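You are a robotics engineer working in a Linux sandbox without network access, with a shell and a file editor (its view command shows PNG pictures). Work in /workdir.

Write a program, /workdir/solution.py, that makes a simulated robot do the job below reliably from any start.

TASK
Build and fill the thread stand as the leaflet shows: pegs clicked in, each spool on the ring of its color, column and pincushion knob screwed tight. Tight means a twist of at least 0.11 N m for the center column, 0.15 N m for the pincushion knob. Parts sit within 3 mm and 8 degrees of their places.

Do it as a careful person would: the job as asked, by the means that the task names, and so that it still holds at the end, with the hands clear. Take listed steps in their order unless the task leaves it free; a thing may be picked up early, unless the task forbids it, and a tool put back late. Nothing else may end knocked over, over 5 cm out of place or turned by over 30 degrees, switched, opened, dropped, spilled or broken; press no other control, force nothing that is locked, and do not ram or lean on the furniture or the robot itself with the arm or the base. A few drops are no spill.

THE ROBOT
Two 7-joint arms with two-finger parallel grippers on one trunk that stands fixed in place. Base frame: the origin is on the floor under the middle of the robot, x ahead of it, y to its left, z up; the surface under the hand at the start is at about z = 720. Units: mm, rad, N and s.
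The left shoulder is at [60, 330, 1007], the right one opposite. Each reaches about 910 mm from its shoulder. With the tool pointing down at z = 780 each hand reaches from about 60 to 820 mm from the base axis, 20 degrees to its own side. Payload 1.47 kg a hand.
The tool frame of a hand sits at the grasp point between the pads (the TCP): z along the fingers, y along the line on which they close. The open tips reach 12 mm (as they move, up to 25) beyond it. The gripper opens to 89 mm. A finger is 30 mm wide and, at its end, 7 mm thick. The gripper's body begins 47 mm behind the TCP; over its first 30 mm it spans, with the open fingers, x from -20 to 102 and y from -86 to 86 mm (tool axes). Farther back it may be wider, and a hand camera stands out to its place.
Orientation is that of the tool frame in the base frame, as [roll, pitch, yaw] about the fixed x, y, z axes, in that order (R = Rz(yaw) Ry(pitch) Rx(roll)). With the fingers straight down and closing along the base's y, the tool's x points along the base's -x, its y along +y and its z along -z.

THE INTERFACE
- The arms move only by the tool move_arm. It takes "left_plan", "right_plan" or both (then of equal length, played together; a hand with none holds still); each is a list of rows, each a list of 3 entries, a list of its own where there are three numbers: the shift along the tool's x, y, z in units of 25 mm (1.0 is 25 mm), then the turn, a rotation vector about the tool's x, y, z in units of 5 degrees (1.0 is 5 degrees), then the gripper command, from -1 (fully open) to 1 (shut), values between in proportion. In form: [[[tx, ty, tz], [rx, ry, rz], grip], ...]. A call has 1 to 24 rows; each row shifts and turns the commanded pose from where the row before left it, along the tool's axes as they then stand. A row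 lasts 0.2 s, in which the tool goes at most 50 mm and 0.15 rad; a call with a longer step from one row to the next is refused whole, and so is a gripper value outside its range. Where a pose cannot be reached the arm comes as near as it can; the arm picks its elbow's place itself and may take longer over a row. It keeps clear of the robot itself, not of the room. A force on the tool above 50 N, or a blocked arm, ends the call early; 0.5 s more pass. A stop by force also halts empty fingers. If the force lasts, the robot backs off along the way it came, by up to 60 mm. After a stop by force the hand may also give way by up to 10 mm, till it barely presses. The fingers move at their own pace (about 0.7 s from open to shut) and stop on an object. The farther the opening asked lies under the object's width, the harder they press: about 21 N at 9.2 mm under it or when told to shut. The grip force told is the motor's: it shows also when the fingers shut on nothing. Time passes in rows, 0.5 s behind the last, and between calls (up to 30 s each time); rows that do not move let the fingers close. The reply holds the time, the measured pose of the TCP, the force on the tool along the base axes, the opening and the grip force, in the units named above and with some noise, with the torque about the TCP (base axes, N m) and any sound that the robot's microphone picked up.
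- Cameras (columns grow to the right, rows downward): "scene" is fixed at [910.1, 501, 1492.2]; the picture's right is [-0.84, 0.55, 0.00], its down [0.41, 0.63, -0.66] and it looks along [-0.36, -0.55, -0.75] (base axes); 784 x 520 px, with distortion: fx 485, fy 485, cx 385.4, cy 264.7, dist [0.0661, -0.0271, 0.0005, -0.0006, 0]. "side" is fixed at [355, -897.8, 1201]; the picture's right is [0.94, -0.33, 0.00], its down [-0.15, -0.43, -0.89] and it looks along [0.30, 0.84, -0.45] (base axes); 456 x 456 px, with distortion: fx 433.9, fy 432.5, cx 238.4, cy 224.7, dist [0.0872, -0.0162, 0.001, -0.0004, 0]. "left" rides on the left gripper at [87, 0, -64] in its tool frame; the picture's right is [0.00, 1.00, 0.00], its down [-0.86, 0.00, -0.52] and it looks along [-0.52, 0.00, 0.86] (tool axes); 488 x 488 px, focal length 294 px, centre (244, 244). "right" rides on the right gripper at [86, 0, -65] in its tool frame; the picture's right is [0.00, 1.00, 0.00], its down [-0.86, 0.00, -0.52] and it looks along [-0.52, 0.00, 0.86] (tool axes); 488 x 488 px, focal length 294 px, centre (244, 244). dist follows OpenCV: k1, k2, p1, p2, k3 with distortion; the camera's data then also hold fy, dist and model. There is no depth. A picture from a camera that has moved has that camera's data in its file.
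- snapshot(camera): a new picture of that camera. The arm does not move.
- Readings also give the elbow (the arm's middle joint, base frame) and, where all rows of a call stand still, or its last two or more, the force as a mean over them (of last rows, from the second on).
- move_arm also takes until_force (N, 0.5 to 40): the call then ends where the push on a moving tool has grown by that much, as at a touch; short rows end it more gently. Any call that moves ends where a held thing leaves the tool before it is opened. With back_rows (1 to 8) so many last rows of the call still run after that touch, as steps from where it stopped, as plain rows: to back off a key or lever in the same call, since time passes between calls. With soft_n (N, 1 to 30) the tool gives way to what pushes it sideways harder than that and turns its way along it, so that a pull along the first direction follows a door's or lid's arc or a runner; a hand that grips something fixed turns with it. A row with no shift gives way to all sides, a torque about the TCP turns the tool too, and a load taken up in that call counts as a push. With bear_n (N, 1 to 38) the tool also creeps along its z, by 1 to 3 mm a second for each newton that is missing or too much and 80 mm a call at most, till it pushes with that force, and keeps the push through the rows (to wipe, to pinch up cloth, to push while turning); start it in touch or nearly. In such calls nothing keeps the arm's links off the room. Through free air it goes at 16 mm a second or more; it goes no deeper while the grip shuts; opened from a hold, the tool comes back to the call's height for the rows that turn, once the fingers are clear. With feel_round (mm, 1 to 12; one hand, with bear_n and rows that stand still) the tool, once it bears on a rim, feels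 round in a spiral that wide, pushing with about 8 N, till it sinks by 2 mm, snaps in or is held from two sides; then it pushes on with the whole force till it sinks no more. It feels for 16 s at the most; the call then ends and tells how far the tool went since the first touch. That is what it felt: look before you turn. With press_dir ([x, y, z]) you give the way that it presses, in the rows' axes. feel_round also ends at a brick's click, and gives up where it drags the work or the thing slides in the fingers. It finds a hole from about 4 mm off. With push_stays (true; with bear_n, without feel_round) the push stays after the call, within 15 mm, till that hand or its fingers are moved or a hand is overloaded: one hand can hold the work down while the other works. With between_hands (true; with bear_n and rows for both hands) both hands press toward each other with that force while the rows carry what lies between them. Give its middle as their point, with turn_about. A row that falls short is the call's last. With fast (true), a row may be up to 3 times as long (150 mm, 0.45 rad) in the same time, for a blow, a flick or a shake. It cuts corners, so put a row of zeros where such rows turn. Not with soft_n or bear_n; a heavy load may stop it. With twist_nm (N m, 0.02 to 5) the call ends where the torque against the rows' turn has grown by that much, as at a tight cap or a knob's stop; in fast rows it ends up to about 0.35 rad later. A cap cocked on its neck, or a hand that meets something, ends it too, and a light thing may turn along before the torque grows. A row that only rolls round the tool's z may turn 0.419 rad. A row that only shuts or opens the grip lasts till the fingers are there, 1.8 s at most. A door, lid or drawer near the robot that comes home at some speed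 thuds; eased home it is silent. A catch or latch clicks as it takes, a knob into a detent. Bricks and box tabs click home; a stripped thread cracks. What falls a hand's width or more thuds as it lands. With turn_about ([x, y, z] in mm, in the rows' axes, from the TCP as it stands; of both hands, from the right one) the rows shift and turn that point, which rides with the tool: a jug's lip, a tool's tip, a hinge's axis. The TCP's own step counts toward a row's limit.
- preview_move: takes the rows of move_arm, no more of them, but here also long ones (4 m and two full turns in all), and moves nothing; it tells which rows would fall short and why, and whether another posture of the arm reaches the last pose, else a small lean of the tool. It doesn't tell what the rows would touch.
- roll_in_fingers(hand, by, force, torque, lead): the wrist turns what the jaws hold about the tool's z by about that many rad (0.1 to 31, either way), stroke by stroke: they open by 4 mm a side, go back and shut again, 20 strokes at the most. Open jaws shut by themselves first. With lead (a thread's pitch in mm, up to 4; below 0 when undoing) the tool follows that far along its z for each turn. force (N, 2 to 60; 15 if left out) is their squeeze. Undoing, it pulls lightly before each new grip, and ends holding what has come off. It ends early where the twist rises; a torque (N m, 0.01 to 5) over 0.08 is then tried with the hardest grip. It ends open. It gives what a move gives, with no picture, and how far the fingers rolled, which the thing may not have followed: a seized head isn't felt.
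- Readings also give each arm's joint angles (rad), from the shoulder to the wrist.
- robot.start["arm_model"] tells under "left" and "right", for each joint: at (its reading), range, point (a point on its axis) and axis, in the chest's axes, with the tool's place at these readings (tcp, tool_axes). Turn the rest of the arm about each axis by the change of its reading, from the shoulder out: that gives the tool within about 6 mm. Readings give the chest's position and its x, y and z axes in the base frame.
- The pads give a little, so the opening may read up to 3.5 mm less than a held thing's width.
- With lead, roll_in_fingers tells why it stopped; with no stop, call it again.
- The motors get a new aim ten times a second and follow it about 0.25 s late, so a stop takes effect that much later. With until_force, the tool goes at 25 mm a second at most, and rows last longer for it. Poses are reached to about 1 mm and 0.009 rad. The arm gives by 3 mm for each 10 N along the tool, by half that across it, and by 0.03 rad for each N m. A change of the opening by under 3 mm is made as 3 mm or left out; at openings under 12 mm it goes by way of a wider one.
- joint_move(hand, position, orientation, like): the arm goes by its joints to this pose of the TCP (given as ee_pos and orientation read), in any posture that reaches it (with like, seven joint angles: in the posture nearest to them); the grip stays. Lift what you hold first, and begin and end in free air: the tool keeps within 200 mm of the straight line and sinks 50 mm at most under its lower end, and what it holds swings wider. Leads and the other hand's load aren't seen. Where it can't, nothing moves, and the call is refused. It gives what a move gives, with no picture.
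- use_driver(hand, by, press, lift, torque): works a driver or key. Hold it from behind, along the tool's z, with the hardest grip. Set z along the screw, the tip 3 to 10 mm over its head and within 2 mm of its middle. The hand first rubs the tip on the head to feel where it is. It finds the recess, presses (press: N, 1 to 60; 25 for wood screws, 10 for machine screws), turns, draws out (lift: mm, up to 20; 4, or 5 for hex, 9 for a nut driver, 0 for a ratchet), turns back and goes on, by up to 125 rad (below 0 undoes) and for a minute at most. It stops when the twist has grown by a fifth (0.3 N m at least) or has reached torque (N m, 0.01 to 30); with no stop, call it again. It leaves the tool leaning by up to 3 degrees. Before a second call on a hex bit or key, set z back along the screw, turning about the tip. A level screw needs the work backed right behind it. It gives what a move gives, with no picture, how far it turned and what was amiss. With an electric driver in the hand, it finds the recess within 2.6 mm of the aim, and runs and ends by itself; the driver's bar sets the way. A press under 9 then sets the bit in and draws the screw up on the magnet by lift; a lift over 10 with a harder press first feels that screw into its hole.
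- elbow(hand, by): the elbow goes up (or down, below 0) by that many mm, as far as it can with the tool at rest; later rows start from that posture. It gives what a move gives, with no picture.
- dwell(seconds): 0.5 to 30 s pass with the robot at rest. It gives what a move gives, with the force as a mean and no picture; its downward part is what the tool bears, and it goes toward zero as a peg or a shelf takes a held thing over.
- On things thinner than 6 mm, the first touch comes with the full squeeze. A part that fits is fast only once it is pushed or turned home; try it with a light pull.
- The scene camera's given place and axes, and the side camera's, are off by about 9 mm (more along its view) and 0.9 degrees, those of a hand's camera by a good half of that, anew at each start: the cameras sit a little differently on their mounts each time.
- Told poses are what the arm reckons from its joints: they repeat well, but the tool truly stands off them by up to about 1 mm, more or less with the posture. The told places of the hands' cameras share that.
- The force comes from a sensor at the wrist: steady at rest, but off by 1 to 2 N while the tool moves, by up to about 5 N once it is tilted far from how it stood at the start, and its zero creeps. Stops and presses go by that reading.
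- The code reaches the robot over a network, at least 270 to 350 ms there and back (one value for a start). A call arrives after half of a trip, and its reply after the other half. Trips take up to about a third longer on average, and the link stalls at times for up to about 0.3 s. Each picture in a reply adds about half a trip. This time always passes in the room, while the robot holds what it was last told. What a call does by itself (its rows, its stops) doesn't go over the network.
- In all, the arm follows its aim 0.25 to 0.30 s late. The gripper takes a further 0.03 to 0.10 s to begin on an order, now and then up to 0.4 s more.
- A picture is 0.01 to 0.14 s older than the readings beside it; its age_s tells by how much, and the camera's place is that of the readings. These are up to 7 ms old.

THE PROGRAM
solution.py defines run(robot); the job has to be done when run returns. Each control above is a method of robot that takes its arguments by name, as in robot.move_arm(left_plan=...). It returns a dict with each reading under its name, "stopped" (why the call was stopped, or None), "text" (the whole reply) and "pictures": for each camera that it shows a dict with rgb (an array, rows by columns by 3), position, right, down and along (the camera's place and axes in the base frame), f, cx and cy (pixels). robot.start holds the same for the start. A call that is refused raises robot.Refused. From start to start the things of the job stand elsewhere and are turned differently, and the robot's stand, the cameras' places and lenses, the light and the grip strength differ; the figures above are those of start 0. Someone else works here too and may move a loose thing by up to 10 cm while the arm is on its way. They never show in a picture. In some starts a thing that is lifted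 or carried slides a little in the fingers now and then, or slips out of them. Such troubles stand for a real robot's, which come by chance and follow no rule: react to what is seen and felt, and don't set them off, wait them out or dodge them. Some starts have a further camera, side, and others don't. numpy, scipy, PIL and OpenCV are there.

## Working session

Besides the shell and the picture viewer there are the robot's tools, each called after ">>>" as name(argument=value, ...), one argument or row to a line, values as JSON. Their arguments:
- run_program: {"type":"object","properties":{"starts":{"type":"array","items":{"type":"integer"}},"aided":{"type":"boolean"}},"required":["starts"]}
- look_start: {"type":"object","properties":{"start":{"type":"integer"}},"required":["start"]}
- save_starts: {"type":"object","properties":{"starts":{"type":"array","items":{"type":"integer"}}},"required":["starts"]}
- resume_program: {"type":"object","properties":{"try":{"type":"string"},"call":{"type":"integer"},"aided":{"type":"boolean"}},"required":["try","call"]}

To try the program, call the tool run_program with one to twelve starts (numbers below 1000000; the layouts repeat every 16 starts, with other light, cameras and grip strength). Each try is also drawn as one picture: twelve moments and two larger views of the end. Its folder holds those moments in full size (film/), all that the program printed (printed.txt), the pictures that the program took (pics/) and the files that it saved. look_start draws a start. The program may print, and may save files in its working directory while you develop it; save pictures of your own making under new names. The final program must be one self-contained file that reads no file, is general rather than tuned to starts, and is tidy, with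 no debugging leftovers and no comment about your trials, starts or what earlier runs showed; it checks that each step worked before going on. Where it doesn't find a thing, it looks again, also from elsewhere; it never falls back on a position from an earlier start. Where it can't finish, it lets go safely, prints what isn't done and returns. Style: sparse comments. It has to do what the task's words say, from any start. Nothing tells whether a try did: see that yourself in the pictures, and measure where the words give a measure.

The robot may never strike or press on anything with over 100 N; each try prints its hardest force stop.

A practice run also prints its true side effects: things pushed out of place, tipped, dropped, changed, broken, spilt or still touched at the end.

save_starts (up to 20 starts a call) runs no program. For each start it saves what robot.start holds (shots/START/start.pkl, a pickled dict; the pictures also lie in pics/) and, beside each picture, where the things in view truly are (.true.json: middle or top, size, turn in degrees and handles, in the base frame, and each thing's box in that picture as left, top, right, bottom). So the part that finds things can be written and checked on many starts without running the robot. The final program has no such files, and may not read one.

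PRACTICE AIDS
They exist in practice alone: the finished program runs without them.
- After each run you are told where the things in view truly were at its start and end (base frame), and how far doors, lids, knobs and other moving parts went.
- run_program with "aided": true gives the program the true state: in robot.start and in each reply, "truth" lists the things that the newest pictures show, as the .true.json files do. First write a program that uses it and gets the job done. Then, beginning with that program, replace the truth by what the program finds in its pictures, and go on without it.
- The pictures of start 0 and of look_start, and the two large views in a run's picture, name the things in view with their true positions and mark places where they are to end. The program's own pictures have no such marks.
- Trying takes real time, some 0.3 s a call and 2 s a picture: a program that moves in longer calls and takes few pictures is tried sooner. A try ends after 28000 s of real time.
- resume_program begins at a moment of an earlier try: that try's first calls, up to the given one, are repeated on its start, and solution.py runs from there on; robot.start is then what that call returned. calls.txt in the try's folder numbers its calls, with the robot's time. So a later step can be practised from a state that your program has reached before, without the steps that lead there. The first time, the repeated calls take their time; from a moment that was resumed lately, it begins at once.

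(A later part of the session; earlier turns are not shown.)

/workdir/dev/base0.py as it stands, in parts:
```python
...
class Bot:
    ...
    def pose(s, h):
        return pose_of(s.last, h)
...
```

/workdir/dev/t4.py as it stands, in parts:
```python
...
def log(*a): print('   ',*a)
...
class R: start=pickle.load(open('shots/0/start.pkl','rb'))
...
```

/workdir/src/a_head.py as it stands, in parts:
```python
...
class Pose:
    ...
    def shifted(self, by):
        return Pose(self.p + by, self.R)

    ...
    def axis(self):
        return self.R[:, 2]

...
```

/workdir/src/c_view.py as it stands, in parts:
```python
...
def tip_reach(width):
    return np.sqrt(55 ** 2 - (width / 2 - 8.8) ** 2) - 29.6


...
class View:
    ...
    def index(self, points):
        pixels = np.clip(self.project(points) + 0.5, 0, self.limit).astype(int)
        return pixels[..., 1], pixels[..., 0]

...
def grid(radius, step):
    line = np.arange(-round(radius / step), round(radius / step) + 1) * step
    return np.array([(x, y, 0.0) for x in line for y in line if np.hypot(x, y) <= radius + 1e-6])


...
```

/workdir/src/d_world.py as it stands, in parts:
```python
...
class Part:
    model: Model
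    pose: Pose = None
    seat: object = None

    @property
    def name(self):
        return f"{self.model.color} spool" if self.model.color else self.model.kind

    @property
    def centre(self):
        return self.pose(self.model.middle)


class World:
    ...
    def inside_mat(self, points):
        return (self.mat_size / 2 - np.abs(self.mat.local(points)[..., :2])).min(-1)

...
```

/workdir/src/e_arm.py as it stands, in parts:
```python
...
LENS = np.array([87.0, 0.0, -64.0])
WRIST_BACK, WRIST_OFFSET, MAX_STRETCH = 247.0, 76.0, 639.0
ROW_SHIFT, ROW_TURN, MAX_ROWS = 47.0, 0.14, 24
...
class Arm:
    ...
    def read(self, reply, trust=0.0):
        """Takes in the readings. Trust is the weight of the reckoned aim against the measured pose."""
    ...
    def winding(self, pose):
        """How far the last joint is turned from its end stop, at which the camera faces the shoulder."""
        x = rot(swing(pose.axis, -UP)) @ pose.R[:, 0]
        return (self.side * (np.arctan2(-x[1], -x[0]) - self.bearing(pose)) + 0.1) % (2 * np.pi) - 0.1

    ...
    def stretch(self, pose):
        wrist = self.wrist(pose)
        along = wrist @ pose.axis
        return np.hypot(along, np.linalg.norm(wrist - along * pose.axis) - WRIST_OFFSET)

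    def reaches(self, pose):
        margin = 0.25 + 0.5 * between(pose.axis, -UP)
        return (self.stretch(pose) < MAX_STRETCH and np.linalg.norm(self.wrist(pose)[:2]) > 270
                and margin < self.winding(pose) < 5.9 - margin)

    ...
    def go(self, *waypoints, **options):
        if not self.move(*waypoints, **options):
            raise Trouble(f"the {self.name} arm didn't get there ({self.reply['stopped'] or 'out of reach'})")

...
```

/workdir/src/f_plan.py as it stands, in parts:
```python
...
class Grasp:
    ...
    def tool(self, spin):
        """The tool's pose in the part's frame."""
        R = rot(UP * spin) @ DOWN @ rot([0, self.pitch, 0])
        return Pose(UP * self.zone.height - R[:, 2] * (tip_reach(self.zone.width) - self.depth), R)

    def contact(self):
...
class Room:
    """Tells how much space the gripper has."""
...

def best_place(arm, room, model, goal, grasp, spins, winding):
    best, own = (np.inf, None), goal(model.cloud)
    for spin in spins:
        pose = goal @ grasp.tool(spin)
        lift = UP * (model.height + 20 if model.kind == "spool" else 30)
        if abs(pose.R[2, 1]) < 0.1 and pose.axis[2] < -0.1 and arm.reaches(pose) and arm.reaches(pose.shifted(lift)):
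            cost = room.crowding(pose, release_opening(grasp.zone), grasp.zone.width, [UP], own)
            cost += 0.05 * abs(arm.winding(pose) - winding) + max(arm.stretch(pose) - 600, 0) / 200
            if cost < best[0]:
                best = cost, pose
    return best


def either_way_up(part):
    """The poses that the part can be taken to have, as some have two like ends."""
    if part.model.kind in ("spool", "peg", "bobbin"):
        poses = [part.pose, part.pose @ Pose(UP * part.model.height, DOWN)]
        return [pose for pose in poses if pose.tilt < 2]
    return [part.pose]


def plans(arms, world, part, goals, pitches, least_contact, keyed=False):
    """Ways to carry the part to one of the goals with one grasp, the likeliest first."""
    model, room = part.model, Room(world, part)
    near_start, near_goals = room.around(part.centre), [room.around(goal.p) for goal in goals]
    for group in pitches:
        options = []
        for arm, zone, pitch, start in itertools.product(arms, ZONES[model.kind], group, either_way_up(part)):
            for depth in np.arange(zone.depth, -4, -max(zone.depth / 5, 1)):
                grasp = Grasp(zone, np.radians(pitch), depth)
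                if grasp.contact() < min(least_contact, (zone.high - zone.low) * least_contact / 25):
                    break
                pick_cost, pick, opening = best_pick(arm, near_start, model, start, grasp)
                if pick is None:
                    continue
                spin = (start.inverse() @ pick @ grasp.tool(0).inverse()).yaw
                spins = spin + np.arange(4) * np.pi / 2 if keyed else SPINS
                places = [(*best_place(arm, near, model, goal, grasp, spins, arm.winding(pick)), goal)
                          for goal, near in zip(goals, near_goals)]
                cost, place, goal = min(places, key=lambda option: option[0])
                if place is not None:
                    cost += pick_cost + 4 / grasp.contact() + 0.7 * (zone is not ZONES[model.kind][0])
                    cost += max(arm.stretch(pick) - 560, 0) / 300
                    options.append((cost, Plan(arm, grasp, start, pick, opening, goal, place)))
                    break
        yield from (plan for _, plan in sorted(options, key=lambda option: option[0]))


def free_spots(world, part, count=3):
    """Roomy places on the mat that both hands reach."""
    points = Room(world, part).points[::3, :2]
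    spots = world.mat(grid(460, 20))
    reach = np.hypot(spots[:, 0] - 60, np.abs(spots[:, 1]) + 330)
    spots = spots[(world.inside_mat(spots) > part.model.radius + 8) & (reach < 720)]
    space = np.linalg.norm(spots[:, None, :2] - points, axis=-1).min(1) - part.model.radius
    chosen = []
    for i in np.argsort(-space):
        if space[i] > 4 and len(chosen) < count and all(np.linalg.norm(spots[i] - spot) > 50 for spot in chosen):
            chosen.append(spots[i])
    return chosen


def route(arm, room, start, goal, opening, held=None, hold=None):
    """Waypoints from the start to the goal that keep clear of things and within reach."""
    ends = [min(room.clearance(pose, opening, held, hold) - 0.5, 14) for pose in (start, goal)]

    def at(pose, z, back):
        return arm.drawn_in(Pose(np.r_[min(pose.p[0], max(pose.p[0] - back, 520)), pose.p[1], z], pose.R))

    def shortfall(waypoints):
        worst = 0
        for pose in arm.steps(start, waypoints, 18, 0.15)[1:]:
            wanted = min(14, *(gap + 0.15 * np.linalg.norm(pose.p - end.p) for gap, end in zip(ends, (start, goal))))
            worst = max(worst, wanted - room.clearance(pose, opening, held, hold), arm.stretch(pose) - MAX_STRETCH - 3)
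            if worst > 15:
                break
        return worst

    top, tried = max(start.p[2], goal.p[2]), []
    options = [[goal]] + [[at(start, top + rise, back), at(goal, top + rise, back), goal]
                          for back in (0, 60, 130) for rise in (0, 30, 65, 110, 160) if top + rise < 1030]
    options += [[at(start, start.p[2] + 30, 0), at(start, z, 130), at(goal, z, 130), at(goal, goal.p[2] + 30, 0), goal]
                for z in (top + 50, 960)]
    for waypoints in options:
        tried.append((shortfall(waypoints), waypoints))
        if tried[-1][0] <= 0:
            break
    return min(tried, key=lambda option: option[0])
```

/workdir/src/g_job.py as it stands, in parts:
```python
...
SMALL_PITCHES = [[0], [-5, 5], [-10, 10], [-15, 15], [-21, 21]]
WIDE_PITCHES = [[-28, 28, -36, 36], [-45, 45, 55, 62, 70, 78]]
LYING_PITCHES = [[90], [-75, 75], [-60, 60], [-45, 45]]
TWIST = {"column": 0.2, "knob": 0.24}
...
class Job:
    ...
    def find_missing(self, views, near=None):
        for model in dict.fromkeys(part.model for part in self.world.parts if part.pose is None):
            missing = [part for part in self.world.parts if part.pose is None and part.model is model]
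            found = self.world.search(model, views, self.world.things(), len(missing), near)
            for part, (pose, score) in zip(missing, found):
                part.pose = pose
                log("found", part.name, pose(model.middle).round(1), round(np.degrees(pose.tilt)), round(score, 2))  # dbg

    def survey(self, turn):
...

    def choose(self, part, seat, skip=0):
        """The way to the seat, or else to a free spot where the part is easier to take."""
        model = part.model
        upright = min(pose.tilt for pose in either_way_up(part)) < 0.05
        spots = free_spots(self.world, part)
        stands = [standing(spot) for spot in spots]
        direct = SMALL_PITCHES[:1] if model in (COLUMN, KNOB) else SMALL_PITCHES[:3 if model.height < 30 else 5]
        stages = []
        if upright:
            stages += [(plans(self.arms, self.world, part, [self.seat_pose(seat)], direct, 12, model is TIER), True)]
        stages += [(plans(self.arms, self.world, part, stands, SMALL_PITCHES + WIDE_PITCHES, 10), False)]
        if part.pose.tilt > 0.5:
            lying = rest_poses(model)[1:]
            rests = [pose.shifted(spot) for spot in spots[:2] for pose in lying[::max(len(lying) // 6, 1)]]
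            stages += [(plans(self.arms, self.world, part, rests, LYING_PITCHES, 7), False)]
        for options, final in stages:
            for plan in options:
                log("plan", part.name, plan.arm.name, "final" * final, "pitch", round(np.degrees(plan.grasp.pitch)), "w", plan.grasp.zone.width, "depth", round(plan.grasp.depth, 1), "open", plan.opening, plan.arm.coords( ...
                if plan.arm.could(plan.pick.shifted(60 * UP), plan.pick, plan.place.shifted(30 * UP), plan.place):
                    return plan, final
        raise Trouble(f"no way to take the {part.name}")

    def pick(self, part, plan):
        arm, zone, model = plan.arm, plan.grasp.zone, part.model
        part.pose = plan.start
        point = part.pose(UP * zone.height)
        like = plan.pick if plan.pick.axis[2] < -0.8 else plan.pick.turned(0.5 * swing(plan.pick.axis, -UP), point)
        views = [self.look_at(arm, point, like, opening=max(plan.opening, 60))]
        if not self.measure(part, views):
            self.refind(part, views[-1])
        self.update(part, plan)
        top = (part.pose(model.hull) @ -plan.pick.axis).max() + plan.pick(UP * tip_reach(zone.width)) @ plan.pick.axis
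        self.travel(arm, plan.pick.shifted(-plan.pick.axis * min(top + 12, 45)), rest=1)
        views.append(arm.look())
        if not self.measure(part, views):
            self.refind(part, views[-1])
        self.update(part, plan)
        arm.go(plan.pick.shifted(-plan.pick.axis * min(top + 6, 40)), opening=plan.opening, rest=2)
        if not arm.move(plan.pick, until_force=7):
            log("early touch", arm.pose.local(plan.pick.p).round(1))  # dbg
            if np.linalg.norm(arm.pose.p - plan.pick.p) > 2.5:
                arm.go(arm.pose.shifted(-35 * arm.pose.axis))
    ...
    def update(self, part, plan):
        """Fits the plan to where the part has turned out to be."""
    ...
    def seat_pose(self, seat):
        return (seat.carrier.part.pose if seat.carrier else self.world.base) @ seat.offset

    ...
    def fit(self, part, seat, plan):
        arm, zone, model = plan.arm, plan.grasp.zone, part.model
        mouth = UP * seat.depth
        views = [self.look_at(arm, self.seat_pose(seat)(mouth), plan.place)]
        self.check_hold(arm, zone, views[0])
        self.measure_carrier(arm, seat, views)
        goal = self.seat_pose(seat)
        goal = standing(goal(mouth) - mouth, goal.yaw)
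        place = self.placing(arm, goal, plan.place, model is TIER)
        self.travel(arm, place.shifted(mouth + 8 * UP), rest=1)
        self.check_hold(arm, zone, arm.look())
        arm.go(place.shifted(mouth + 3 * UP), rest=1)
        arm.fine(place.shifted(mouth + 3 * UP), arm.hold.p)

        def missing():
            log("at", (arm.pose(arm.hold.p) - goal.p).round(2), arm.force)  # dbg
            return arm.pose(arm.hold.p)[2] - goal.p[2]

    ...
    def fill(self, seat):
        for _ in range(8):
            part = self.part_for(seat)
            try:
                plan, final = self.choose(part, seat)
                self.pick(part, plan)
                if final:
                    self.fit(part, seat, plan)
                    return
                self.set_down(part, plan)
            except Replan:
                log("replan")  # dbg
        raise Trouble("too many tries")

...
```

```bash
cd /workdir; python3 - <<'E'
s=open('/workdir/src/f_plan.py').read()
s=s.replace('''        return Pose(UP * self.zone.height - R[:, 2] * (tip_reach(self.zone.width) - self.depth), R)
''','''        # A short part is held near the pads' lower corner, where they reach farthest down its side.
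        aside = np.clip(-35 * self.pitch, -7, 7) if self.zone.high - self.zone.low < 15 and abs(self.pitch) < 0.7 else 0
        return Pose(UP * self.zone.height - R @ [aside, 0, tip_reach(self.zone.width) - self.depth], R)
''')
s=s.replace('''def best_place(arm, room, model, goal, grasp, spins, winding):''','''def best_place(arm, room, model, goal, grasp, spins, winding, lift):''')
s=s.replace('''        lift = UP * (model.height + 20 if model.kind == "spool" else 30)
        if abs(pose.R[2, 1]) < 0.1 and pose.axis[2] < -0.1 and arm.reaches(pose) and arm.reaches(pose.shifted(lift)):
''','''        if abs(pose.R[2, 1]) < 0.1 and pose.axis[2] < -0.1 and arm.reaches(pose.shifted(lift * UP), limit):
''')
s=s.replace('''    best, own = (np.inf, None), goal(model.cloud)
''','''    best, own = (np.inf, None), goal(model.cloud)
    limit = FULL_STRETCH if model in (COLUMN, KNOB) else MAX_STRETCH
''')
s=s.replace("def plans(arms, world, part, goals, pitches, least_contact, keyed=False):","def plans(arms, world, part, goals, pitches, least_contact, lift=25.0, keyed=False):")
s=s.replace("grasp, spins, arm.winding(pick)), goal)","grasp, spins, arm.winding(pick), lift), goal)")
s=s.replace('''                cost, place, goal = min(places, key=lambda option: option[0])
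''','''                cost, place, goal = min(places, default=(0, None, None),
                                        key=lambda option: option[0] + np.linalg.norm(option[2].p - start.p) / 2000)
''')
s=s.replace("for depth in np.arange(zone.depth, -4, -max(zone.depth / 5, 1)):","for depth in np.arange(zone.depth, -5, -max(zone.depth / 8, 0.8)):")
i=s.index('def free_spots'); j=s.index('def route')
s=s[:i]+'''def free_spots(world, part, arms, seat):
    """Roomy places on the mat from where a hand can take the part to its seat."""
    def distances(arm, points):
        return np.linalg.norm((points - arm.shoulder)[..., :2], axis=-1)

    points = Room(world, part).points[::3, :2]
    spots = world.mat(grid(460, 20))
    finishers = [arm for arm in arms if distances(arm, seat) < max(690, min(distances(a, seat) for a in arms) + 1)]
    spots = spots[(world.inside_mat(spots) > part.model.radius + 8)
                  & np.any([distances(arm, spots) < 680 for arm in finishers], 0)]
    space = np.linalg.norm(spots[:, None, :2] - points, axis=-1).min(1) - part.model.radius
    nearest = min(arms, key=lambda arm: distances(arm, part.centre))
    merit = np.minimum(space, 70) - np.abs(spots[:, 1] - seat[1]) / 12 - np.maximum(distances(nearest, spots) - 660, 0)
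    chosen = []
    for i in np.argsort(-merit):
        if space[i] > 4 and len(chosen) < 4 and all(np.linalg.norm(spots[i] - spot) > 55 for spot in chosen):
            chosen.append(spots[i])
    return chosen


'''+s[j:]
s=s.replace("arm.stretch(pose) - MAX_STRETCH - 3)","arm.stretch(pose) - FULL_STRETCH - 1)")
open('/workdir/src/f_plan.py','w').write(s)
s=open('/workdir/src/e_arm.py').read()
s=s.replace("WRIST_BACK, WRIST_OFFSET, MAX_STRETCH = 247.0, 76.0, 639.0","WRIST_BACK, WRIST_OFFSET, MAX_STRETCH, FULL_STRETCH = 247.0, 76.0, 639.0, 646.0")
s=s.replace("def reaches(self, pose):","def reaches(self, pose, limit=MAX_STRETCH):").replace("self.stretch(pose) < MAX_STRETCH and","self.stretch(pose) < limit and")
open('/workdir/src/e_arm.py','w').write(s)
s=open('/workdir/src/g_job.py').read()
s=s.replace("LYING_PITCHES = [[90], [-75, 75], [-60, 60], [-45, 45]]","LYING_PITCHES = [[-90, 90], [-75, 75], [-60, 60], [-45, 45]]")
s=s.replace('''        upright = min(pose.tilt for pose in either_way_up(part)) < 0.05
        spots = free_spots(self.world, part)
''','''        goal = self.seat_pose(seat)
        upright = min(pose.tilt for pose in either_way_up(part)) < (0.05 if part.inspected else 0.12)
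        spots = free_spots(self.world, part, self.arms, goal.p)
''')
s=s.replace("SMALL_PITCHES[:1] if model in (COLUMN, KNOB) else SMALL_PITCHES[:3 if model.height < 30 else 5]","SMALL_PITCHES[:1] if model in (COLUMN, KNOB) else SMALL_PITCHES[:4 if model.height < 30 else 5]")
s=s.replace("[self.seat_pose(seat)], direct, 12, model is TIER), True)]","[goal], direct, 12, seat.depth + 5, model is TIER), True)]")
s=s.replace("def choose(self, part, seat, skip=0):","def choose(self, part, seat):")
s=s.replace('''        part.pose = pose
        return True
''','''        part.pose, part.inspected = pose, True
        return True
''')
s=s.replace('''                part.pose = pose
                log("found"''','''                part.pose, part.inspected = pose, False
                log("found"''')
s=s.replace('''                self.pick(part, plan)
''','''                self.pick(part, plan, final)
''').replace("def pick(self, part, plan):","def pick(self, part, plan, final):")
s=s.replace('''        self.update(part, plan)
        arm.go(plan.pick.shifted(-plan.pick.axis * min(top + 6''','''        self.update(part, plan)
        if final and part.pose.tilt > 0.05:
            raise Replan
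        arm.go(plan.pick.shifted(-plan.pick.axis * min(top + 6''')
open('/workdir/src/g_job.py','w').write(s)
s=open('/workdir/src/d_world.py').read()
s=s.replace("    seat: object = None\n","    seat: object = None\n    inspected: bool = False\n")
open('/workdir/src/d_world.py','w').write(s)
E
export OMP_NUM_THREADS=1; (python3 dev/t4.py 1 4 7 > tmp/o1 2>&1 & python3 dev/t4.py 5 11 > tmp/o2 2>&1; wait); cat tmp/o1 tmp/o2 | cut -c1-260
```

```text
START 1 [[-95.0, -250.0, -0.0], [-94.0, 249.0, 0.0], [-95.0, -200.0, -0.0], [-93.0, 199.0, 0.0], [-95.0, 149.0, 1.0], [-95.0, -150.0, -0.0]]
  center column  | r p78 w24 d3 o33 tilt17/78 1s from [ 809. -231.  732.] to [505. -94. 725.] | r p0 w24 d12 o38 tilt0/0 1s
  yellow spool  | l p5 w30 d12 o44 tilt4/4 1s
  bobbin tier  | l p28 w23 d3 o37 tilt28/27 1s from [861. 288. 731.] to [705. 246. 725.] | l p0 w23 d4 o37 tilt0/0 0s
  bobbin 1  | l p0 w20 d4 o34 tilt19/0 0s from [469. 277. 729.] to [665. 226. 725.] | l p0 w20 d4 o34 tilt0/0 0s
  pincushion knob  | r p0 w42 d10 o56 tilt40/0 0s from [ 672. -242.  746.] to [ 665. -274.  725.] | r p0 w42 d10 o56 tilt0/0 0s
START 4 [[-95.0, 200.0, -1.0], [-95.0, -150.0, -0.0], [-95.0, -200.0, -0.0], [-95.0, 150.0, -0.0], [-95.0, -250.0, -1.0], [-95.0, 251.0, -1.0]]
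  center column  | l p78 w24 d3 o38 tilt16/78 1s from [737.  82. 738.] to [ 505. -155.  725.] | r p0 w24 d12 o38 tilt0/0 3s
  yellow spool  | l p15 w30 d12 o44 tilt15/14 7s
  orange spool  | l p-36 w30 d2 o44 tilt53/36 1s from [451.  21. 734.] to [625.  45. 725.] | r p0 w30 d12 o44 tilt0/0 1s
  green spool  | l p-36 w30 d2 o44 tilt53/36 1s from [ 440. -347.  734.] to [ 505. -195.  725.] | r p0 w30 d12 o44 tilt0/0 2s
  bobbin tier  | l p21 w23 d3 o37 tilt17/21 0s from [814. 170. 734.] to [625.  45. 725.] | r p0 w23 d4 o37 tilt0/0 2s
  bobbin 1  | l p15 w20 d3 o34 tilt15/14 3s
  pincushion knob  | r p-5 w42 d6 o56 tilt59/4 0s from [ 745. -502.  745.] to [ 705. -415.  725.] | r p0 w42 d10 o56 tilt0/0 0s
START 7 [[-97.0, 148.0, 0.0], [-97.0, 248.0, 0.0], [-97.0, 199.0, 0.0], [-95.0, -250.0, -1.0], [-95.0, -150.0, -0.0], [-95.0, -200.0, -1.0]]
  center column  | r p-45 w24 d2 o38 tilt45/45 1s from [ 740. -140.  740.] to [553. -46. 726.] | l p0 w24 d12 o38 tilt0/0 3s
  peg at yellow  | l p10 w7 d9 o21 tilt9/10 6s
  peg at green  | r p15 w7 d9 o21 tilt15/14 8s
  yellow spool  | l p10 w30 d12 o44 tilt9/10 6s
  green spool  | r p15 w30 d12 o44 tilt15/14 6s
  bobbin tier  | l p10 w23 d4 o37 tilt10/10 0s
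  bobbin 1  | l p-5 w20 d4 o34 tilt5/4 0s
  bobbin 4  | r p10 w20 d3 o34 tilt9/10 2s
  pincushion knob  | r p90 w42 d10 o56 tilt26/25 0s from [ 853. -260.  739.] to [557. -55. 737.] | r p70 w42 d9 o56 tilt5/70 3s from [573. -46. 746.] to [573.  14. 726.] | l p0 w42 d10 o56 tilt0/0 2s
START 5 [[-95.0, -250.0, -1.0], [-96.0, 251.0, 0.0], [-95.0, 151.0, -1.0], [-95.0, -150.0, -1.0], [-95.0, -200.0, -1.0], [-96.0, 201.0, 0.0]]
  center column no way to take the column
  peg at yellow  | l p10 w7 d9 o21 tilt9/10 10s
  peg at green  | r p10 w7 d9 o21 tilt9/10 4s
  yellow spool  | l p15 w30 d12 o44 tilt14/14 8s
  green spool  | l p0 w30 d12 o44 tilt13/0 1s from [512. -48. 742.] to [554. -96. 725.] | r p10 w30 d12 o44 tilt10/10 18s
  bobbin tier  | l p-10 w23 d3 o37 tilt10/10 1s
  bobbin 1  | l p10 w20 d3 o34 tilt10/10 3s
  bobbin 4  | r p5 w20 d3 o34 tilt5/4 1s
  pincushion knob  | r p10 w42 d10 o56 tilt12/10 1s from [ 802. -230.  745.] to [ 714. -236.  725.] | r p0 w42 d10 o56 tilt0/0 0s
START 11 [[-95.0, -250.0, -1.0], [-97.0, 251.0, -0.0], [-95.0, -200.0, -0.0], [-98.0, 201.0, -0.0], [-95.0, -150.0, -0.0], [-96.0, 151.0, -1.0]]
  center column  | r p-75 w24 d3 o30 tilt13/15 1s from [769. -19. 736.] to [ 746. -172.  739.] | r p-45 w24 d0 o38 tilt45/45 1s from [ 706. -195.  738.] to [506. -96. 726.] | r p0 w24 d12 o38 tilt0/0 1s
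  peg at yellow  | l p5 w7 d9 o21 tilt5/4 4s
  yellow spool  | l p5 w30 d12 o44 tilt4/4 2s
  red spool  | l p-36 w30 d2 o44 tilt53/36 1s from [ 444. -183.  735.] to [506. -96. 726.] | r p0 w30 d12 o44 tilt0/0 1s
  bobbin tier  | l p15 w23 d3 o37 tilt10/14 0s
  pincushion knob  | r p90 w42 d10 o56 tilt26/25 1s from [ 806. -368.  738.] to [ 650. -245.  737.] | r p70 w42 d10 o56 tilt5/70 1s from [ 666. -236.  746.] to [ 706. -275.  726.] | r p0 w42 d10 o56 tilt0/0 0s
```

```bash
cd /workdir; ls; wc -l src/*.py dev/*.py; cat dev/build.py
```

```text
dev
pics
runs
shots
solution.py
src
start0
tmp
    82 src/a_head.py
   124 src/b_models.py
   219 src/c_view.py
   263 src/d_world.py
   145 src/e_arm.py
   217 src/f_plan.py
   415 src/g_job.py
    21 src/z_dbg.py
    67 dev/base0.py
    11 dev/build.py
    46 dev/cal0.py
    24 dev/cal1.py
    45 dev/col1.py
    98 dev/collect.py
    22 dev/crops.py
    30 dev/fing.py
    20 dev/lib.py
    24 dev/meas0.py
     5 dev/meas1.py
     8 dev/psheet.py
    46 dev/shape.py
    97 dev/shape2.py
    24 dev/shape3.py
    20 dev/sheet.py
     8 dev/t1.py
    27 dev/t2.py
     8 dev/t3.py
    28 dev/t4.py
     8 dev/t5.py
    11 dev/tri.py
    41 dev/v0.py
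  2204 total
import sys, glob, re
final='final' in sys.argv
parts=[open(f).read() for f in sorted(glob.glob('/workdir/src/[a-y]_*.py'))]
s=''.join(p.rstrip('\n')+'\n\n\n' for p in parts).rstrip('\n')+'\n'
if final: s=''.join(l for l in s.splitlines(True) if not l.rstrip().endswith('# dbg'))
else:
    only=[a for a in sys.argv[1:] if not a.endswith('.py')]
    s+='\nONLY=%r\n'%(only or None)+open('/workdir/src/z_dbg.py').read()
    for a in sys.argv[1:]:
        if a.endswith('.py'): s+='\n'+open(a).read()
compile(s,'solution.py','exec'); open('/workdir/solution.py','w').write(s); print(len(s.splitlines()),'lines')
```

```bash
cd /workdir; cat src/a_head.py src/b_models.py src/c_view.py
```

```text
"""Builds and fills the thread stand with two arms, guided by the hand cameras and by touch."""
import copy
import itertools
from dataclasses import dataclass

import cv2
import numpy as np
from scipy.optimize import least_squares
from scipy.spatial.transform import Rotation

UP = np.array([0.0, 0.0, 1.0])


def rot(vector):
    return cv2.Rodrigues(np.array(vector, float))[0]


def unit(v):
    return v / np.maximum(np.linalg.norm(v, axis=-1, keepdims=True), 1e-9)


def wrap(angle, period=2 * np.pi):
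    return (angle + period / 2) % period - period / 2


def heading(angle):
    return np.array([np.cos(angle), np.sin(angle), 0.0])


def swing(a, b):
    """Shortest rotation vector that takes the direction a to b."""
    normal = np.array([a[1] * b[2] - a[2] * b[1], a[2] * b[0] - a[0] * b[2], a[0] * b[1] - a[1] * b[0]])
    sine = np.sqrt(normal @ normal)
    return normal * np.arctan2(sine, a @ b) / max(sine, 1e-12)


def between(a, b):
    return np.arccos(min(max(a @ b, -1.0), 1.0))


@dataclass
class Pose:
    p: np.ndarray
    R: np.ndarray

    def __call__(self, points):
        return np.asarray(points, float) @ self.R.T + self.p

    def __matmul__(self, other):
        return Pose(self(other.p), self.R @ other.R)

    def inverse(self):
        return Pose(-self.p @ self.R, self.R.T)

    def local(self, points):
        return (points - self.p) @ self.R

    def shifted(self, by):
        return Pose(self.p + by, self.R)

    def turned(self, vector, about):
        Q = rot(vector)
        return Pose(about + Q @ (self.p - about), Q @ self.R)

    @property
    def axis(self):
        return self.R[:, 2]

    @property
    def tilt(self):
        return between(self.axis, UP)

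    @property
    def yaw(self):
        x = rot(swing(self.axis, UP)) @ self.R[:, 0]
        return np.arctan2(x[1], x[0])


def standing(p, yaw=0.0):
    return Pose(np.array(p, float), rot(UP * yaw))


# ---------------------------------------------------------------- the parts

COLORS = ["yellow", "orange", "red", "purple", "blue", "green"]


class Solid:
    """A turned shape. The profile runs (radius, height, material from there on) from its underside to its top."""

    def __init__(self, profile, at=(0.0, 0.0), smooth=()):
        self.r, self.h = np.array([node[:2] for node in profile], float).T
        self.materials = [node[2] for node in profile]
        self.at = np.array([*at, 0.0])
        self.smooth = smooth

    def radius(self, h):
        return np.interp(h, self.h + 1e-6 * np.arange(len(self.h)), self.r, left=-1, right=-1)

    def contains(self, points, margin):
        q = points - self.at
        rho, h = np.hypot(q[..., 0], q[..., 1]), q[..., 2]
        return rho < np.minimum(self.radius(h - margin), self.radius(h + margin)) - margin

    def stretches(self):
        for i in range(len(self.r) - 1):
            dr, dh = self.r[i + 1] - self.r[i], self.h[i + 1] - self.h[i]
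            yield self.r[i], self.h[i], dr, dh, np.hypot(dr, dh), self.materials[i]

    def ring(self, r, h, angles):
        return self.at + np.stack(np.broadcast_arrays(r * np.cos(angles), r * np.sin(angles), h), -1)

    def core(self):
        h = np.linspace(self.h[0], self.h[-1], 9)[1:-1, None]
        return self.ring(0.6 * self.radius(h), h, np.arange(6)).reshape(-1, 3)

    def outline(self, eye, step):
        """Points and tangents of the rims and silhouettes, as seen from the eye."""
        x, y, z = eye - self.at
        for i in np.flatnonzero(self.r):
            angles = np.linspace(0, 2 * np.pi, max(10, int(6.3 * self.r[i] / step)), endpoint=False)
            if i in self.smooth:
                out = x * np.cos(angles) + y * np.sin(angles) - self.r[i]
                facing = np.outer(np.diff(self.h)[i - 1:i + 1], out).T - np.diff(self.r)[i - 1:i + 1] * (z - self.h[i])
                angles = angles[facing.prod(1) < 0]
            yield self.ring(self.r[i], self.h[i], angles), self.ring(1, 0, angles + np.pi / 2) - self.at
        for r, h, dr, dh, length, _ in self.stretches():
            cosine = (r + dr * (z - h) / dh) / max(np.hypot(x, y), 1e-6) if dh else 2
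            if abs(cosine) < 1 and length > 2:
                count = max(1, int(length / step))
                t = (np.arange(count) + 0.5) / count
                for angle in np.arctan2(y, x) + np.array([-1, 1]) * np.arccos(cosine):
                    along = (dr * heading(angle) + dh * UP) / length
                    yield self.ring(r + t * dr, h + t * dh, angle), np.tile(along, (count, 1))

    def skin(self, step):
        """Points, normals and materials all over the surface."""
        for r, h, dr, dh, length, material in self.stretches():
            count = max(1, round(length / step))
            for t in (np.arange(count) + 0.5) / count:
                angles = np.linspace(0, 2 * np.pi, max(6, int(6.3 * (r + t * dr) / step)), endpoint=False)
                normals = (self.ring(dh, -dr, angles + t) - self.at) / length
                yield self.ring(r + t * dr, h + t * dh, angles + t), normals, [material] * len(angles)


class Model:
    def __init__(self, kind, *solids, color=None, step=3.0):
        self.kind, self.solids, self.color, self.step = kind, solids, color, step
        self.height = max(s.h.max() for s in solids)
        self.radius = solids[0].r.max()
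        self.middle = UP * self.height / 2
        self.size = np.hypot(self.radius, self.height / 2)
        points, normals, materials = zip(*(piece for s in solids for piece in s.skin(step)))
        self.points, self.normals = np.vstack(points), np.vstack(normals)
        self.materials = np.concatenate(materials)
        angles = np.linspace(0, 2 * np.pi, 24, endpoint=False)
        self.hull = np.vstack([s.ring(r, h, angles) for s in solids for r, h in zip(s.r, s.h)] + [self.points])
        self.cloud = self.hull[np.unique(np.round(self.hull / (1.4 * step)), axis=0, return_index=True)[1]]

    def hides(self, points, eye):
        """Whether the model stands between the eye and each point, all in its own frame."""
        rays = unit(eye - points)
        reach = np.linalg.norm(points - self.middle, axis=1).max() + self.size
        depths = np.r_[0.8, 1.6, np.arange(2.5, min(reach, 200), 2.5)]
        probes = points[:, None] + rays[:, None] * depths[:, None]
        return np.any([s.contains(probes, 0.15).any(1) for s in self.solids if s.h[-1] > s.h[0]], 0)

    def outline(self, eye, step):
        points, tangents = map(np.vstack, zip(*(piece for s in self.solids for piece in s.outline(eye, step))))
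        seen = ~self.hides(points, eye)
        return points[seen], tangents[seen]


BASE_HEIGHT, STUD_TOP, RING_PITCH, RING_RADIUS, PEG_DEPTH = 16.0, 28.0, 62.0, 19.2, 10.0
COLUMN_SHOULDER, DISC, HUB_TOP, PIN_TOP, PIN_PITCH = 66.0, 6.0, 18.0, 22.5, 34.0
RINGS = {color: RING_PITCH * heading(i * np.pi / 3) + BASE_HEIGHT * UP for i, color in enumerate(COLORS)}
PINS = [PIN_PITCH * heading(i * np.pi / 2) + DISC * UP for i in range(4)]

BASE = Model(
    "base",
    Solid([(0, 0, None), (88, 0, None), (88, 13, None), (85, BASE_HEIGHT, "wood"), (0, BASE_HEIGHT, None)]),
    *[Solid([(RING_RADIUS, BASE_HEIGHT, color), (4, BASE_HEIGHT, None)], at=at[:2]) for color, at in RINGS.items()],
    step=6.0)
COLUMN = Model("column", Solid(
    [(3, 0, "walnut"), (13, 0, "walnut"), (13, 14.5, "walnut"), (10.7, 20, "walnut"), (12, 26, "walnut"),
     (12, COLUMN_SHOULDER, "walnut"), (2.4, COLUMN_SHOULDER, "grey"), (2.4, 93.5, None), (0, 93.5, None)],
    smooth=(2, 3, 4)))
PEG = Model("peg", Solid([(0, 0, "wood"), (3.5, 0, "wood"), (3.5, 66, "wood"), (0, 66, None)]), step=2.5)
HOLDER = Model("holder", Solid([(0, 0, "mat"), (12, 0, "mat"), (12, 15, "mat"), (4, 15, None)]))
RACKED_PEG = Model("peg", Solid(
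    [(0, 0, None), (12, 0, "mat"), (12, 15, "mat"), (3.5, 15, "wood"), (3.5, 66, "wood"), (0, 66, None)]), step=2.5)
SPOOLS = {color: Model("spool", Solid(
    [(4, 0, "wood"), (15, 0, "wood"), (15, 3, "wood"), (13.7, 3, color), (13.7, 41, "wood"), (15, 41, "wood"),
     (15, 44, "wood"), (4, 44, None)]), color=color) for color in COLORS}
TIER = Model(
    "tier",
    Solid([(3.3, 0, "wood"), (46, 0, "wood"), (46, DISC, "wood"), (11.7, DISC, "wood"), (11.7, HUB_TOP, "wood"),
           (3.3, HUB_TOP, None)]),
    *[Solid([(2.3, DISC, None), (2.3, PIN_TOP, "grey"), (0, PIN_TOP, None)], at=at[:2]) for at in PINS],
    step=4.0)
BOBBIN = Model("bobbin", Solid([(3, 0, "grey"), (10.3, 0, "grey"), (10.3, 11.5, "grey"), (3, 11.5, None)]), step=2.0)
KNOB = Model("knob", Solid(
    [(3, 0, "walnut"), (11, 0, "walnut"), (16, 11.5, "pink"), (20.5, 17, "pink"), (21.3, 23, "pink"),
     (19.3, 31.5, "pink"), (10.3, 38.3, "pink"), (0, 40, None)], smooth=(3, 4, 5, 6)))


# ---------------------------------------------------------------- the gripper's shape

def tip_reach(width):
    return np.sqrt(55 ** 2 - (width / 2 - 8.8) ** 2) - 29.6


def finger_boxes(width):
    """Low and high corners, in the tool frame, of boxes that enclose the fingers and their links."""
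    inner, tip = width / 2, tip_reach(width)
    one = [([-15, inner, tip - 18], [15, inner + 7.5, tip]),
           ([-15, inner, tip - 40], [15, inner + 13, tip - 18]),
           ([-16, inner, tip - 52], [16, inner + 27, tip - 40]),
           ([-20, inner, -95], [20, inner + 42, tip - 52])]
    mirrored = [([lo[0], -hi[1], lo[2]], [hi[0], -lo[1], hi[2]]) for lo, hi in one]
    return np.array(one + mirrored, float)


BODY_BOXES = np.array([([-20, -45, -77], [20, 45, -47]),
                       ([20, -46, -110], [103, 46, -47]),
                       ([-45, -62, -290], [50, 62, -77])], float)


def corners(boxes):
    return boxes[:, list(itertools.product((0, 1), repeat=3)), [0, 1, 2]]


# ---------------------------------------------------------------- pictures

# Each material is a line of (red/green, blue/green, brightness), as logarithms and relative to the mat.
MATERIALS = {
    "mat": [(0, 0, 0.5), (0.06, 0.02, -1.0)],
    "wood": [(0.59, 0.01, 0.9), (0.72, -0.27, -0.2)],
    "walnut": [(0.76, 0, 0.2), (0.9, -0.18, -0.6)],
    "grey": [(0.52, 0.15, 1.2), (0.49, 0.18, -0.4)],
    "black": [(0.5, 0.18, -0.9), (0.5, 0.18, -2.6)],
    "pink": [(0.76, 0.3, 0.9), (1.02, 0.3, 0)],
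    "yellow": [(0.58, -0.44, 0.8), (0.68, -1.14, -0.3)],
    "orange": [(0.88, -0.32, 0.6), (1.22, -0.86, -0.4)],
    "red": [(1.2, 0.15, 0.4), (1.75, 0.08, -0.9)],
    "purple": [(0.7, 0.6, 0.5), (0.92, 0.87, -0.8)],
    "blue": [(0.22, 0.5, 0.5), (-0.1, 0.76, -0.7)],
    "green": [(0.14, -0.11, 0.5), (-0.25, -0.44, -0.6)],
}
LABEL = {name: i for i, name in enumerate(MATERIALS)}
UNSEEN = len(LABEL)
EDGE_BINS = 8


def shades(rgb):
    logs = np.log(cv2.GaussianBlur(rgb.astype(np.float32), (0, 0), 0.7) + 6)
    return np.dstack([logs[..., 0] - logs[..., 1], logs[..., 2] - logs[..., 1], logs.mean(-1)])


def mat_shade(images):
    shade = np.vstack([shades(rgb)[::4, ::4].reshape(-1, 3) for rgb in images])
    greenish = (shade[:, 0] < -0.25) & (shade[:, 1] < 0.05) & (shade[:, 1] > shade[:, 0])
    return np.median(shade[greenish], 0) if greenish.sum() > 200 else None


def classify(rgb, white):
    weights = np.float32([1, 1, 0.22])
    shade = (shades(rgb) - np.float32(white)) * weights
    distances = []
    for start, end in np.float32(list(MATERIALS.values())) * weights:
        offset, line = shade - start, end - start
        along = np.clip(offset @ line / (line @ line), 0, 1)
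        distances.append(((offset - along[..., None] * line) ** 2).sum(-1))
    return np.argmin(distances, 0).astype(np.uint8)


class View:
    """One picture of a hand camera, with its materials and edges."""

    def __init__(self, picture, tool, width, mount, white):
        self.rgb, self.tool, self.width = picture["rgb"], tool, width
        self.f, self.centre = picture["f"], np.array([picture["cx"], picture["cy"]])
        self.limit = np.array(self.rgb.shape[1::-1]) - 1
        u, _, vt = np.linalg.svd(np.array([picture["right"], picture["down"], picture["along"]], float).T)
        self.told = Pose(np.array(picture["position"], float), u @ vt)
        self.correct(mount)
        self.smooth = cv2.GaussianBlur(np.sqrt(self.rgb.astype(np.float32) + 8), (0, 0), 0.7)
        self.labels = classify(self.rgb, white)
        self.labels[[0, -1]] = self.labels[:, [0, -1]] = UNSEEN
        for box in corners(finger_boxes(width)):
            box[:, 2] = np.maximum(box[:, 2], -50)
            outline = cv2.convexHull(self.project(tool(box)).round().astype(np.int32))
            cv2.fillConvexPoly(self.labels, outline, UNSEEN)
            cv2.polylines(self.labels, [outline], True, UNSEEN, 7)
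        gx, gy = (cv2.Sobel(self.smooth, cv2.CV_32F, *order) / 8 for order in ((1, 0), (0, 1)))
        straight, diagonal = (gx * gx - gy * gy).sum(-1), 2 * (gx * gy).sum(-1)
        self.ridges = np.empty((EDGE_BINS, *straight.shape), np.uint8)
        for i, angle in enumerate(np.arange(EDGE_BINS) * 2 * np.pi / EDGE_BINS):
            power = np.maximum(np.cos(angle) * straight + np.sin(angle) * diagonal, 0)
            self.ridges[i] = 255 * cv2.GaussianBlur(power / (power + 0.04), (0, 0), 0.8)

    def correct(self, mount):
        self.camera = self.told @ Pose(mount[:3], rot(mount[3:]))

    def project(self, points):
        q = self.camera.local(points)
        return q[..., :2] / np.maximum(q[..., 2:], 1) * self.f + self.centre

    def index(self, points):
        pixels = np.clip(self.project(points) + 0.5, 0, self.limit).astype(int)
        return pixels[..., 1], pixels[..., 0]

    def label(self, points):
        return self.labels[self.index(points)]

    def shows(self, model, pose):
        """The share of the model that lies in the picture and not behind the fingers."""
        return (self.label(pose(model.points)) != UNSEEN).mean()

    def normals(self, points, tangents):
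        return unit((np.cross(points - self.camera.p, tangents) @ self.camera.R)[:, :2])

    def uncovered(self, points, others):
        seen = np.ones(len(points), bool)
        middle = points.mean(0) if len(points) else self.camera.p
        sight, spread = unit(self.camera.p - middle), np.linalg.norm(points - middle, axis=1).max(initial=0)
        for model, pose in others:
            offset = pose(model.middle) - middle
            if np.linalg.norm(offset - max(offset @ sight, 0) * sight) < model.size + spread:
                seen &= ~model.hides(pose.local(points), pose.local(self.camera.p))
        return seen

    def outline(self, model, pose, others=()):
        points, tangents = model.outline(pose.local(self.camera.p), 0.75 * model.step)
        points, tangents = pose(points), tangents @ pose.R.T
        seen = self.uncovered(points, others)
        return points[seen], self.normals(points[seen], tangents[seen])

    def surface(self, model, pose, others=()):
        eye = pose.local(self.camera.p)
        seen = ((unit(eye - model.points) * model.normals).sum(1) > 0.3) & (model.materials != None)  # noqa: E711
        seen[seen] = ~model.hides(model.points[seen], eye) if seen.any() else []
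        seen[seen] = self.uncovered(pose(model.points[seen]), others)
        return pose(model.points[seen]), model.materials[seen]

    def edges(self, points, normals, reach):
        """For each point, the offset in pixels to the best edge along its normal, and that edge's weight."""
        t = np.arange(-reach - 1.5, reach + 1.6, 0.5)
        at = (self.project(points)[:, None] + t[:, None] * normals[:, None]).astype(np.float32)
        profile = cv2.remap(self.smooth, at[..., 0], at[..., 1], cv2.INTER_LINEAR, borderMode=cv2.BORDER_REPLICATE)
        slope = np.linalg.norm(profile[:, 4:] - profile[:, :-4], axis=-1)
        before, here, after = slope[:, :-2], slope[:, 1:-1], slope[:, 2:]
        merit = np.sqrt(here) * ((here >= before) & (here > after)) / (1 + (t[3:-3] / reach) ** 2)
        best = (np.arange(len(points)), merit.argmax(1))
        nudge = 0.25 * (before - after)[best] / np.minimum((before - 2 * here + after)[best], -1e-6)
        weight = here[best] / (here[best] + 0.5) * (merit[best] > 0) * (self.label(points) != UNSEEN)
        return t[3:-3][best[1]] + np.clip(nudge, -0.3, 0.3), weight


# ---------------------------------------------------------------- finding and measuring parts

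def match(model, pose, views, shifts=np.zeros((1, 3)), others=()):
    """How well the views bear out the model at each shift of the pose, from 0 to 1."""
    hits, counts = {}, {}

    def tally(key, values, seen):
        hits[key] = hits.get(key, 0) + (values * seen).sum(1)
        counts[key] = counts.get(key, 0) + seen.sum(1)

    for view in views:
        points, materials = view.surface(model, pose, others)
        for material in set(materials):
            chosen = points[materials == material]
            thinning = 1 + len(chosen) // 60
            labels = view.label(chosen[::thinning] + shifts[:, None])
            tally(material, labels == LABEL[material], (labels != UNSEEN) * thinning)
        points, normals = view.outline(model, pose, others)
        bins = np.round(np.arctan2(normals[:, 1], normals[:, 0]) * EDGE_BINS / np.pi).astype(int) % EDGE_BINS
        index = view.index(points + shifts[:, None])
        tally("edge", view.ridges[(bins, *index)] / 255, view.labels[index] != UNSEEN)
    if len(hits) < 2:
        return np.zeros(len(shifts))
    edge = hits.pop("edge") / (counts.pop("edge") + 8)
    weights = np.sqrt(list(counts.values())) + 1e-6
    shares = [(hits[key] + 0.1) / (counts[key] + 1) for key in counts]
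    return edge * np.exp((weights * np.log(shares)).sum(0) / weights.sum(0))


def refine(model, pose, views, slack, others=(), axes=np.eye(3), reaches=(5, 4, 3, 2, 2)):
    """Fits the outline to the edges in the views. Slack: the expected error of the pose along and about the axes."""
    frame = np.kron(np.eye(2), axes)
    prior = frame @ np.diag(1 / np.square(slack)) @ frame.T
    moved = np.zeros(6)
    for reach in reaches:
        centre, rows = pose(model.middle), []
        for view in views:
            points, normals = view.outline(model, pose, others)
            if len(points):
                offsets, weights = view.edges(points, normals, reach)
                q = view.camera.local(points)
                slopes = np.c_[normals, -(normals * q[:, :2]).sum(1) / q[:, 2]] * view.f / q[:, 2:] @ view.camera.R.T
                rows.append(np.c_[slopes, np.cross(points - centre, slopes), offsets, weights * 150 / (len(points) + 30)])
        if not rows:
            break
        rows = np.vstack(rows)
        slopes, offsets, step = rows[:, :6], rows[:, 6], np.zeros(6)
        for scale in np.array([1, 0.7, 0.5, 0.35, 0.25]) * reach:
            weighted = slopes.T * rows[:, 7] / (1 + ((slopes @ step - offsets) / scale) ** 2)
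            step = np.linalg.solve(weighted @ slopes + prior, weighted @ offsets - prior @ moved)
        moved += step
        pose = pose.turned(step[3:], centre).shifted(step[:3])
    return pose


def grid(radius, step):
    line = np.arange(-round(radius / step), round(radius / step) + 1) * step
    return np.array([(x, y, 0.0) for x in line for y in line if np.hypot(x, y) <= radius + 1e-6])


def track(model, pose, views, slack, others=(), radius=5.0):
    """The model's pose near a guess, and its match."""
    shifts = grid(radius, max(1.0, radius / 8))
    pose = pose.shifted(shifts[match(model, pose, views, shifts, others).argmax()])
    pose = refine(model, pose, views, slack, others)
    return pose, match(model, pose, views, others=others)[0]
```

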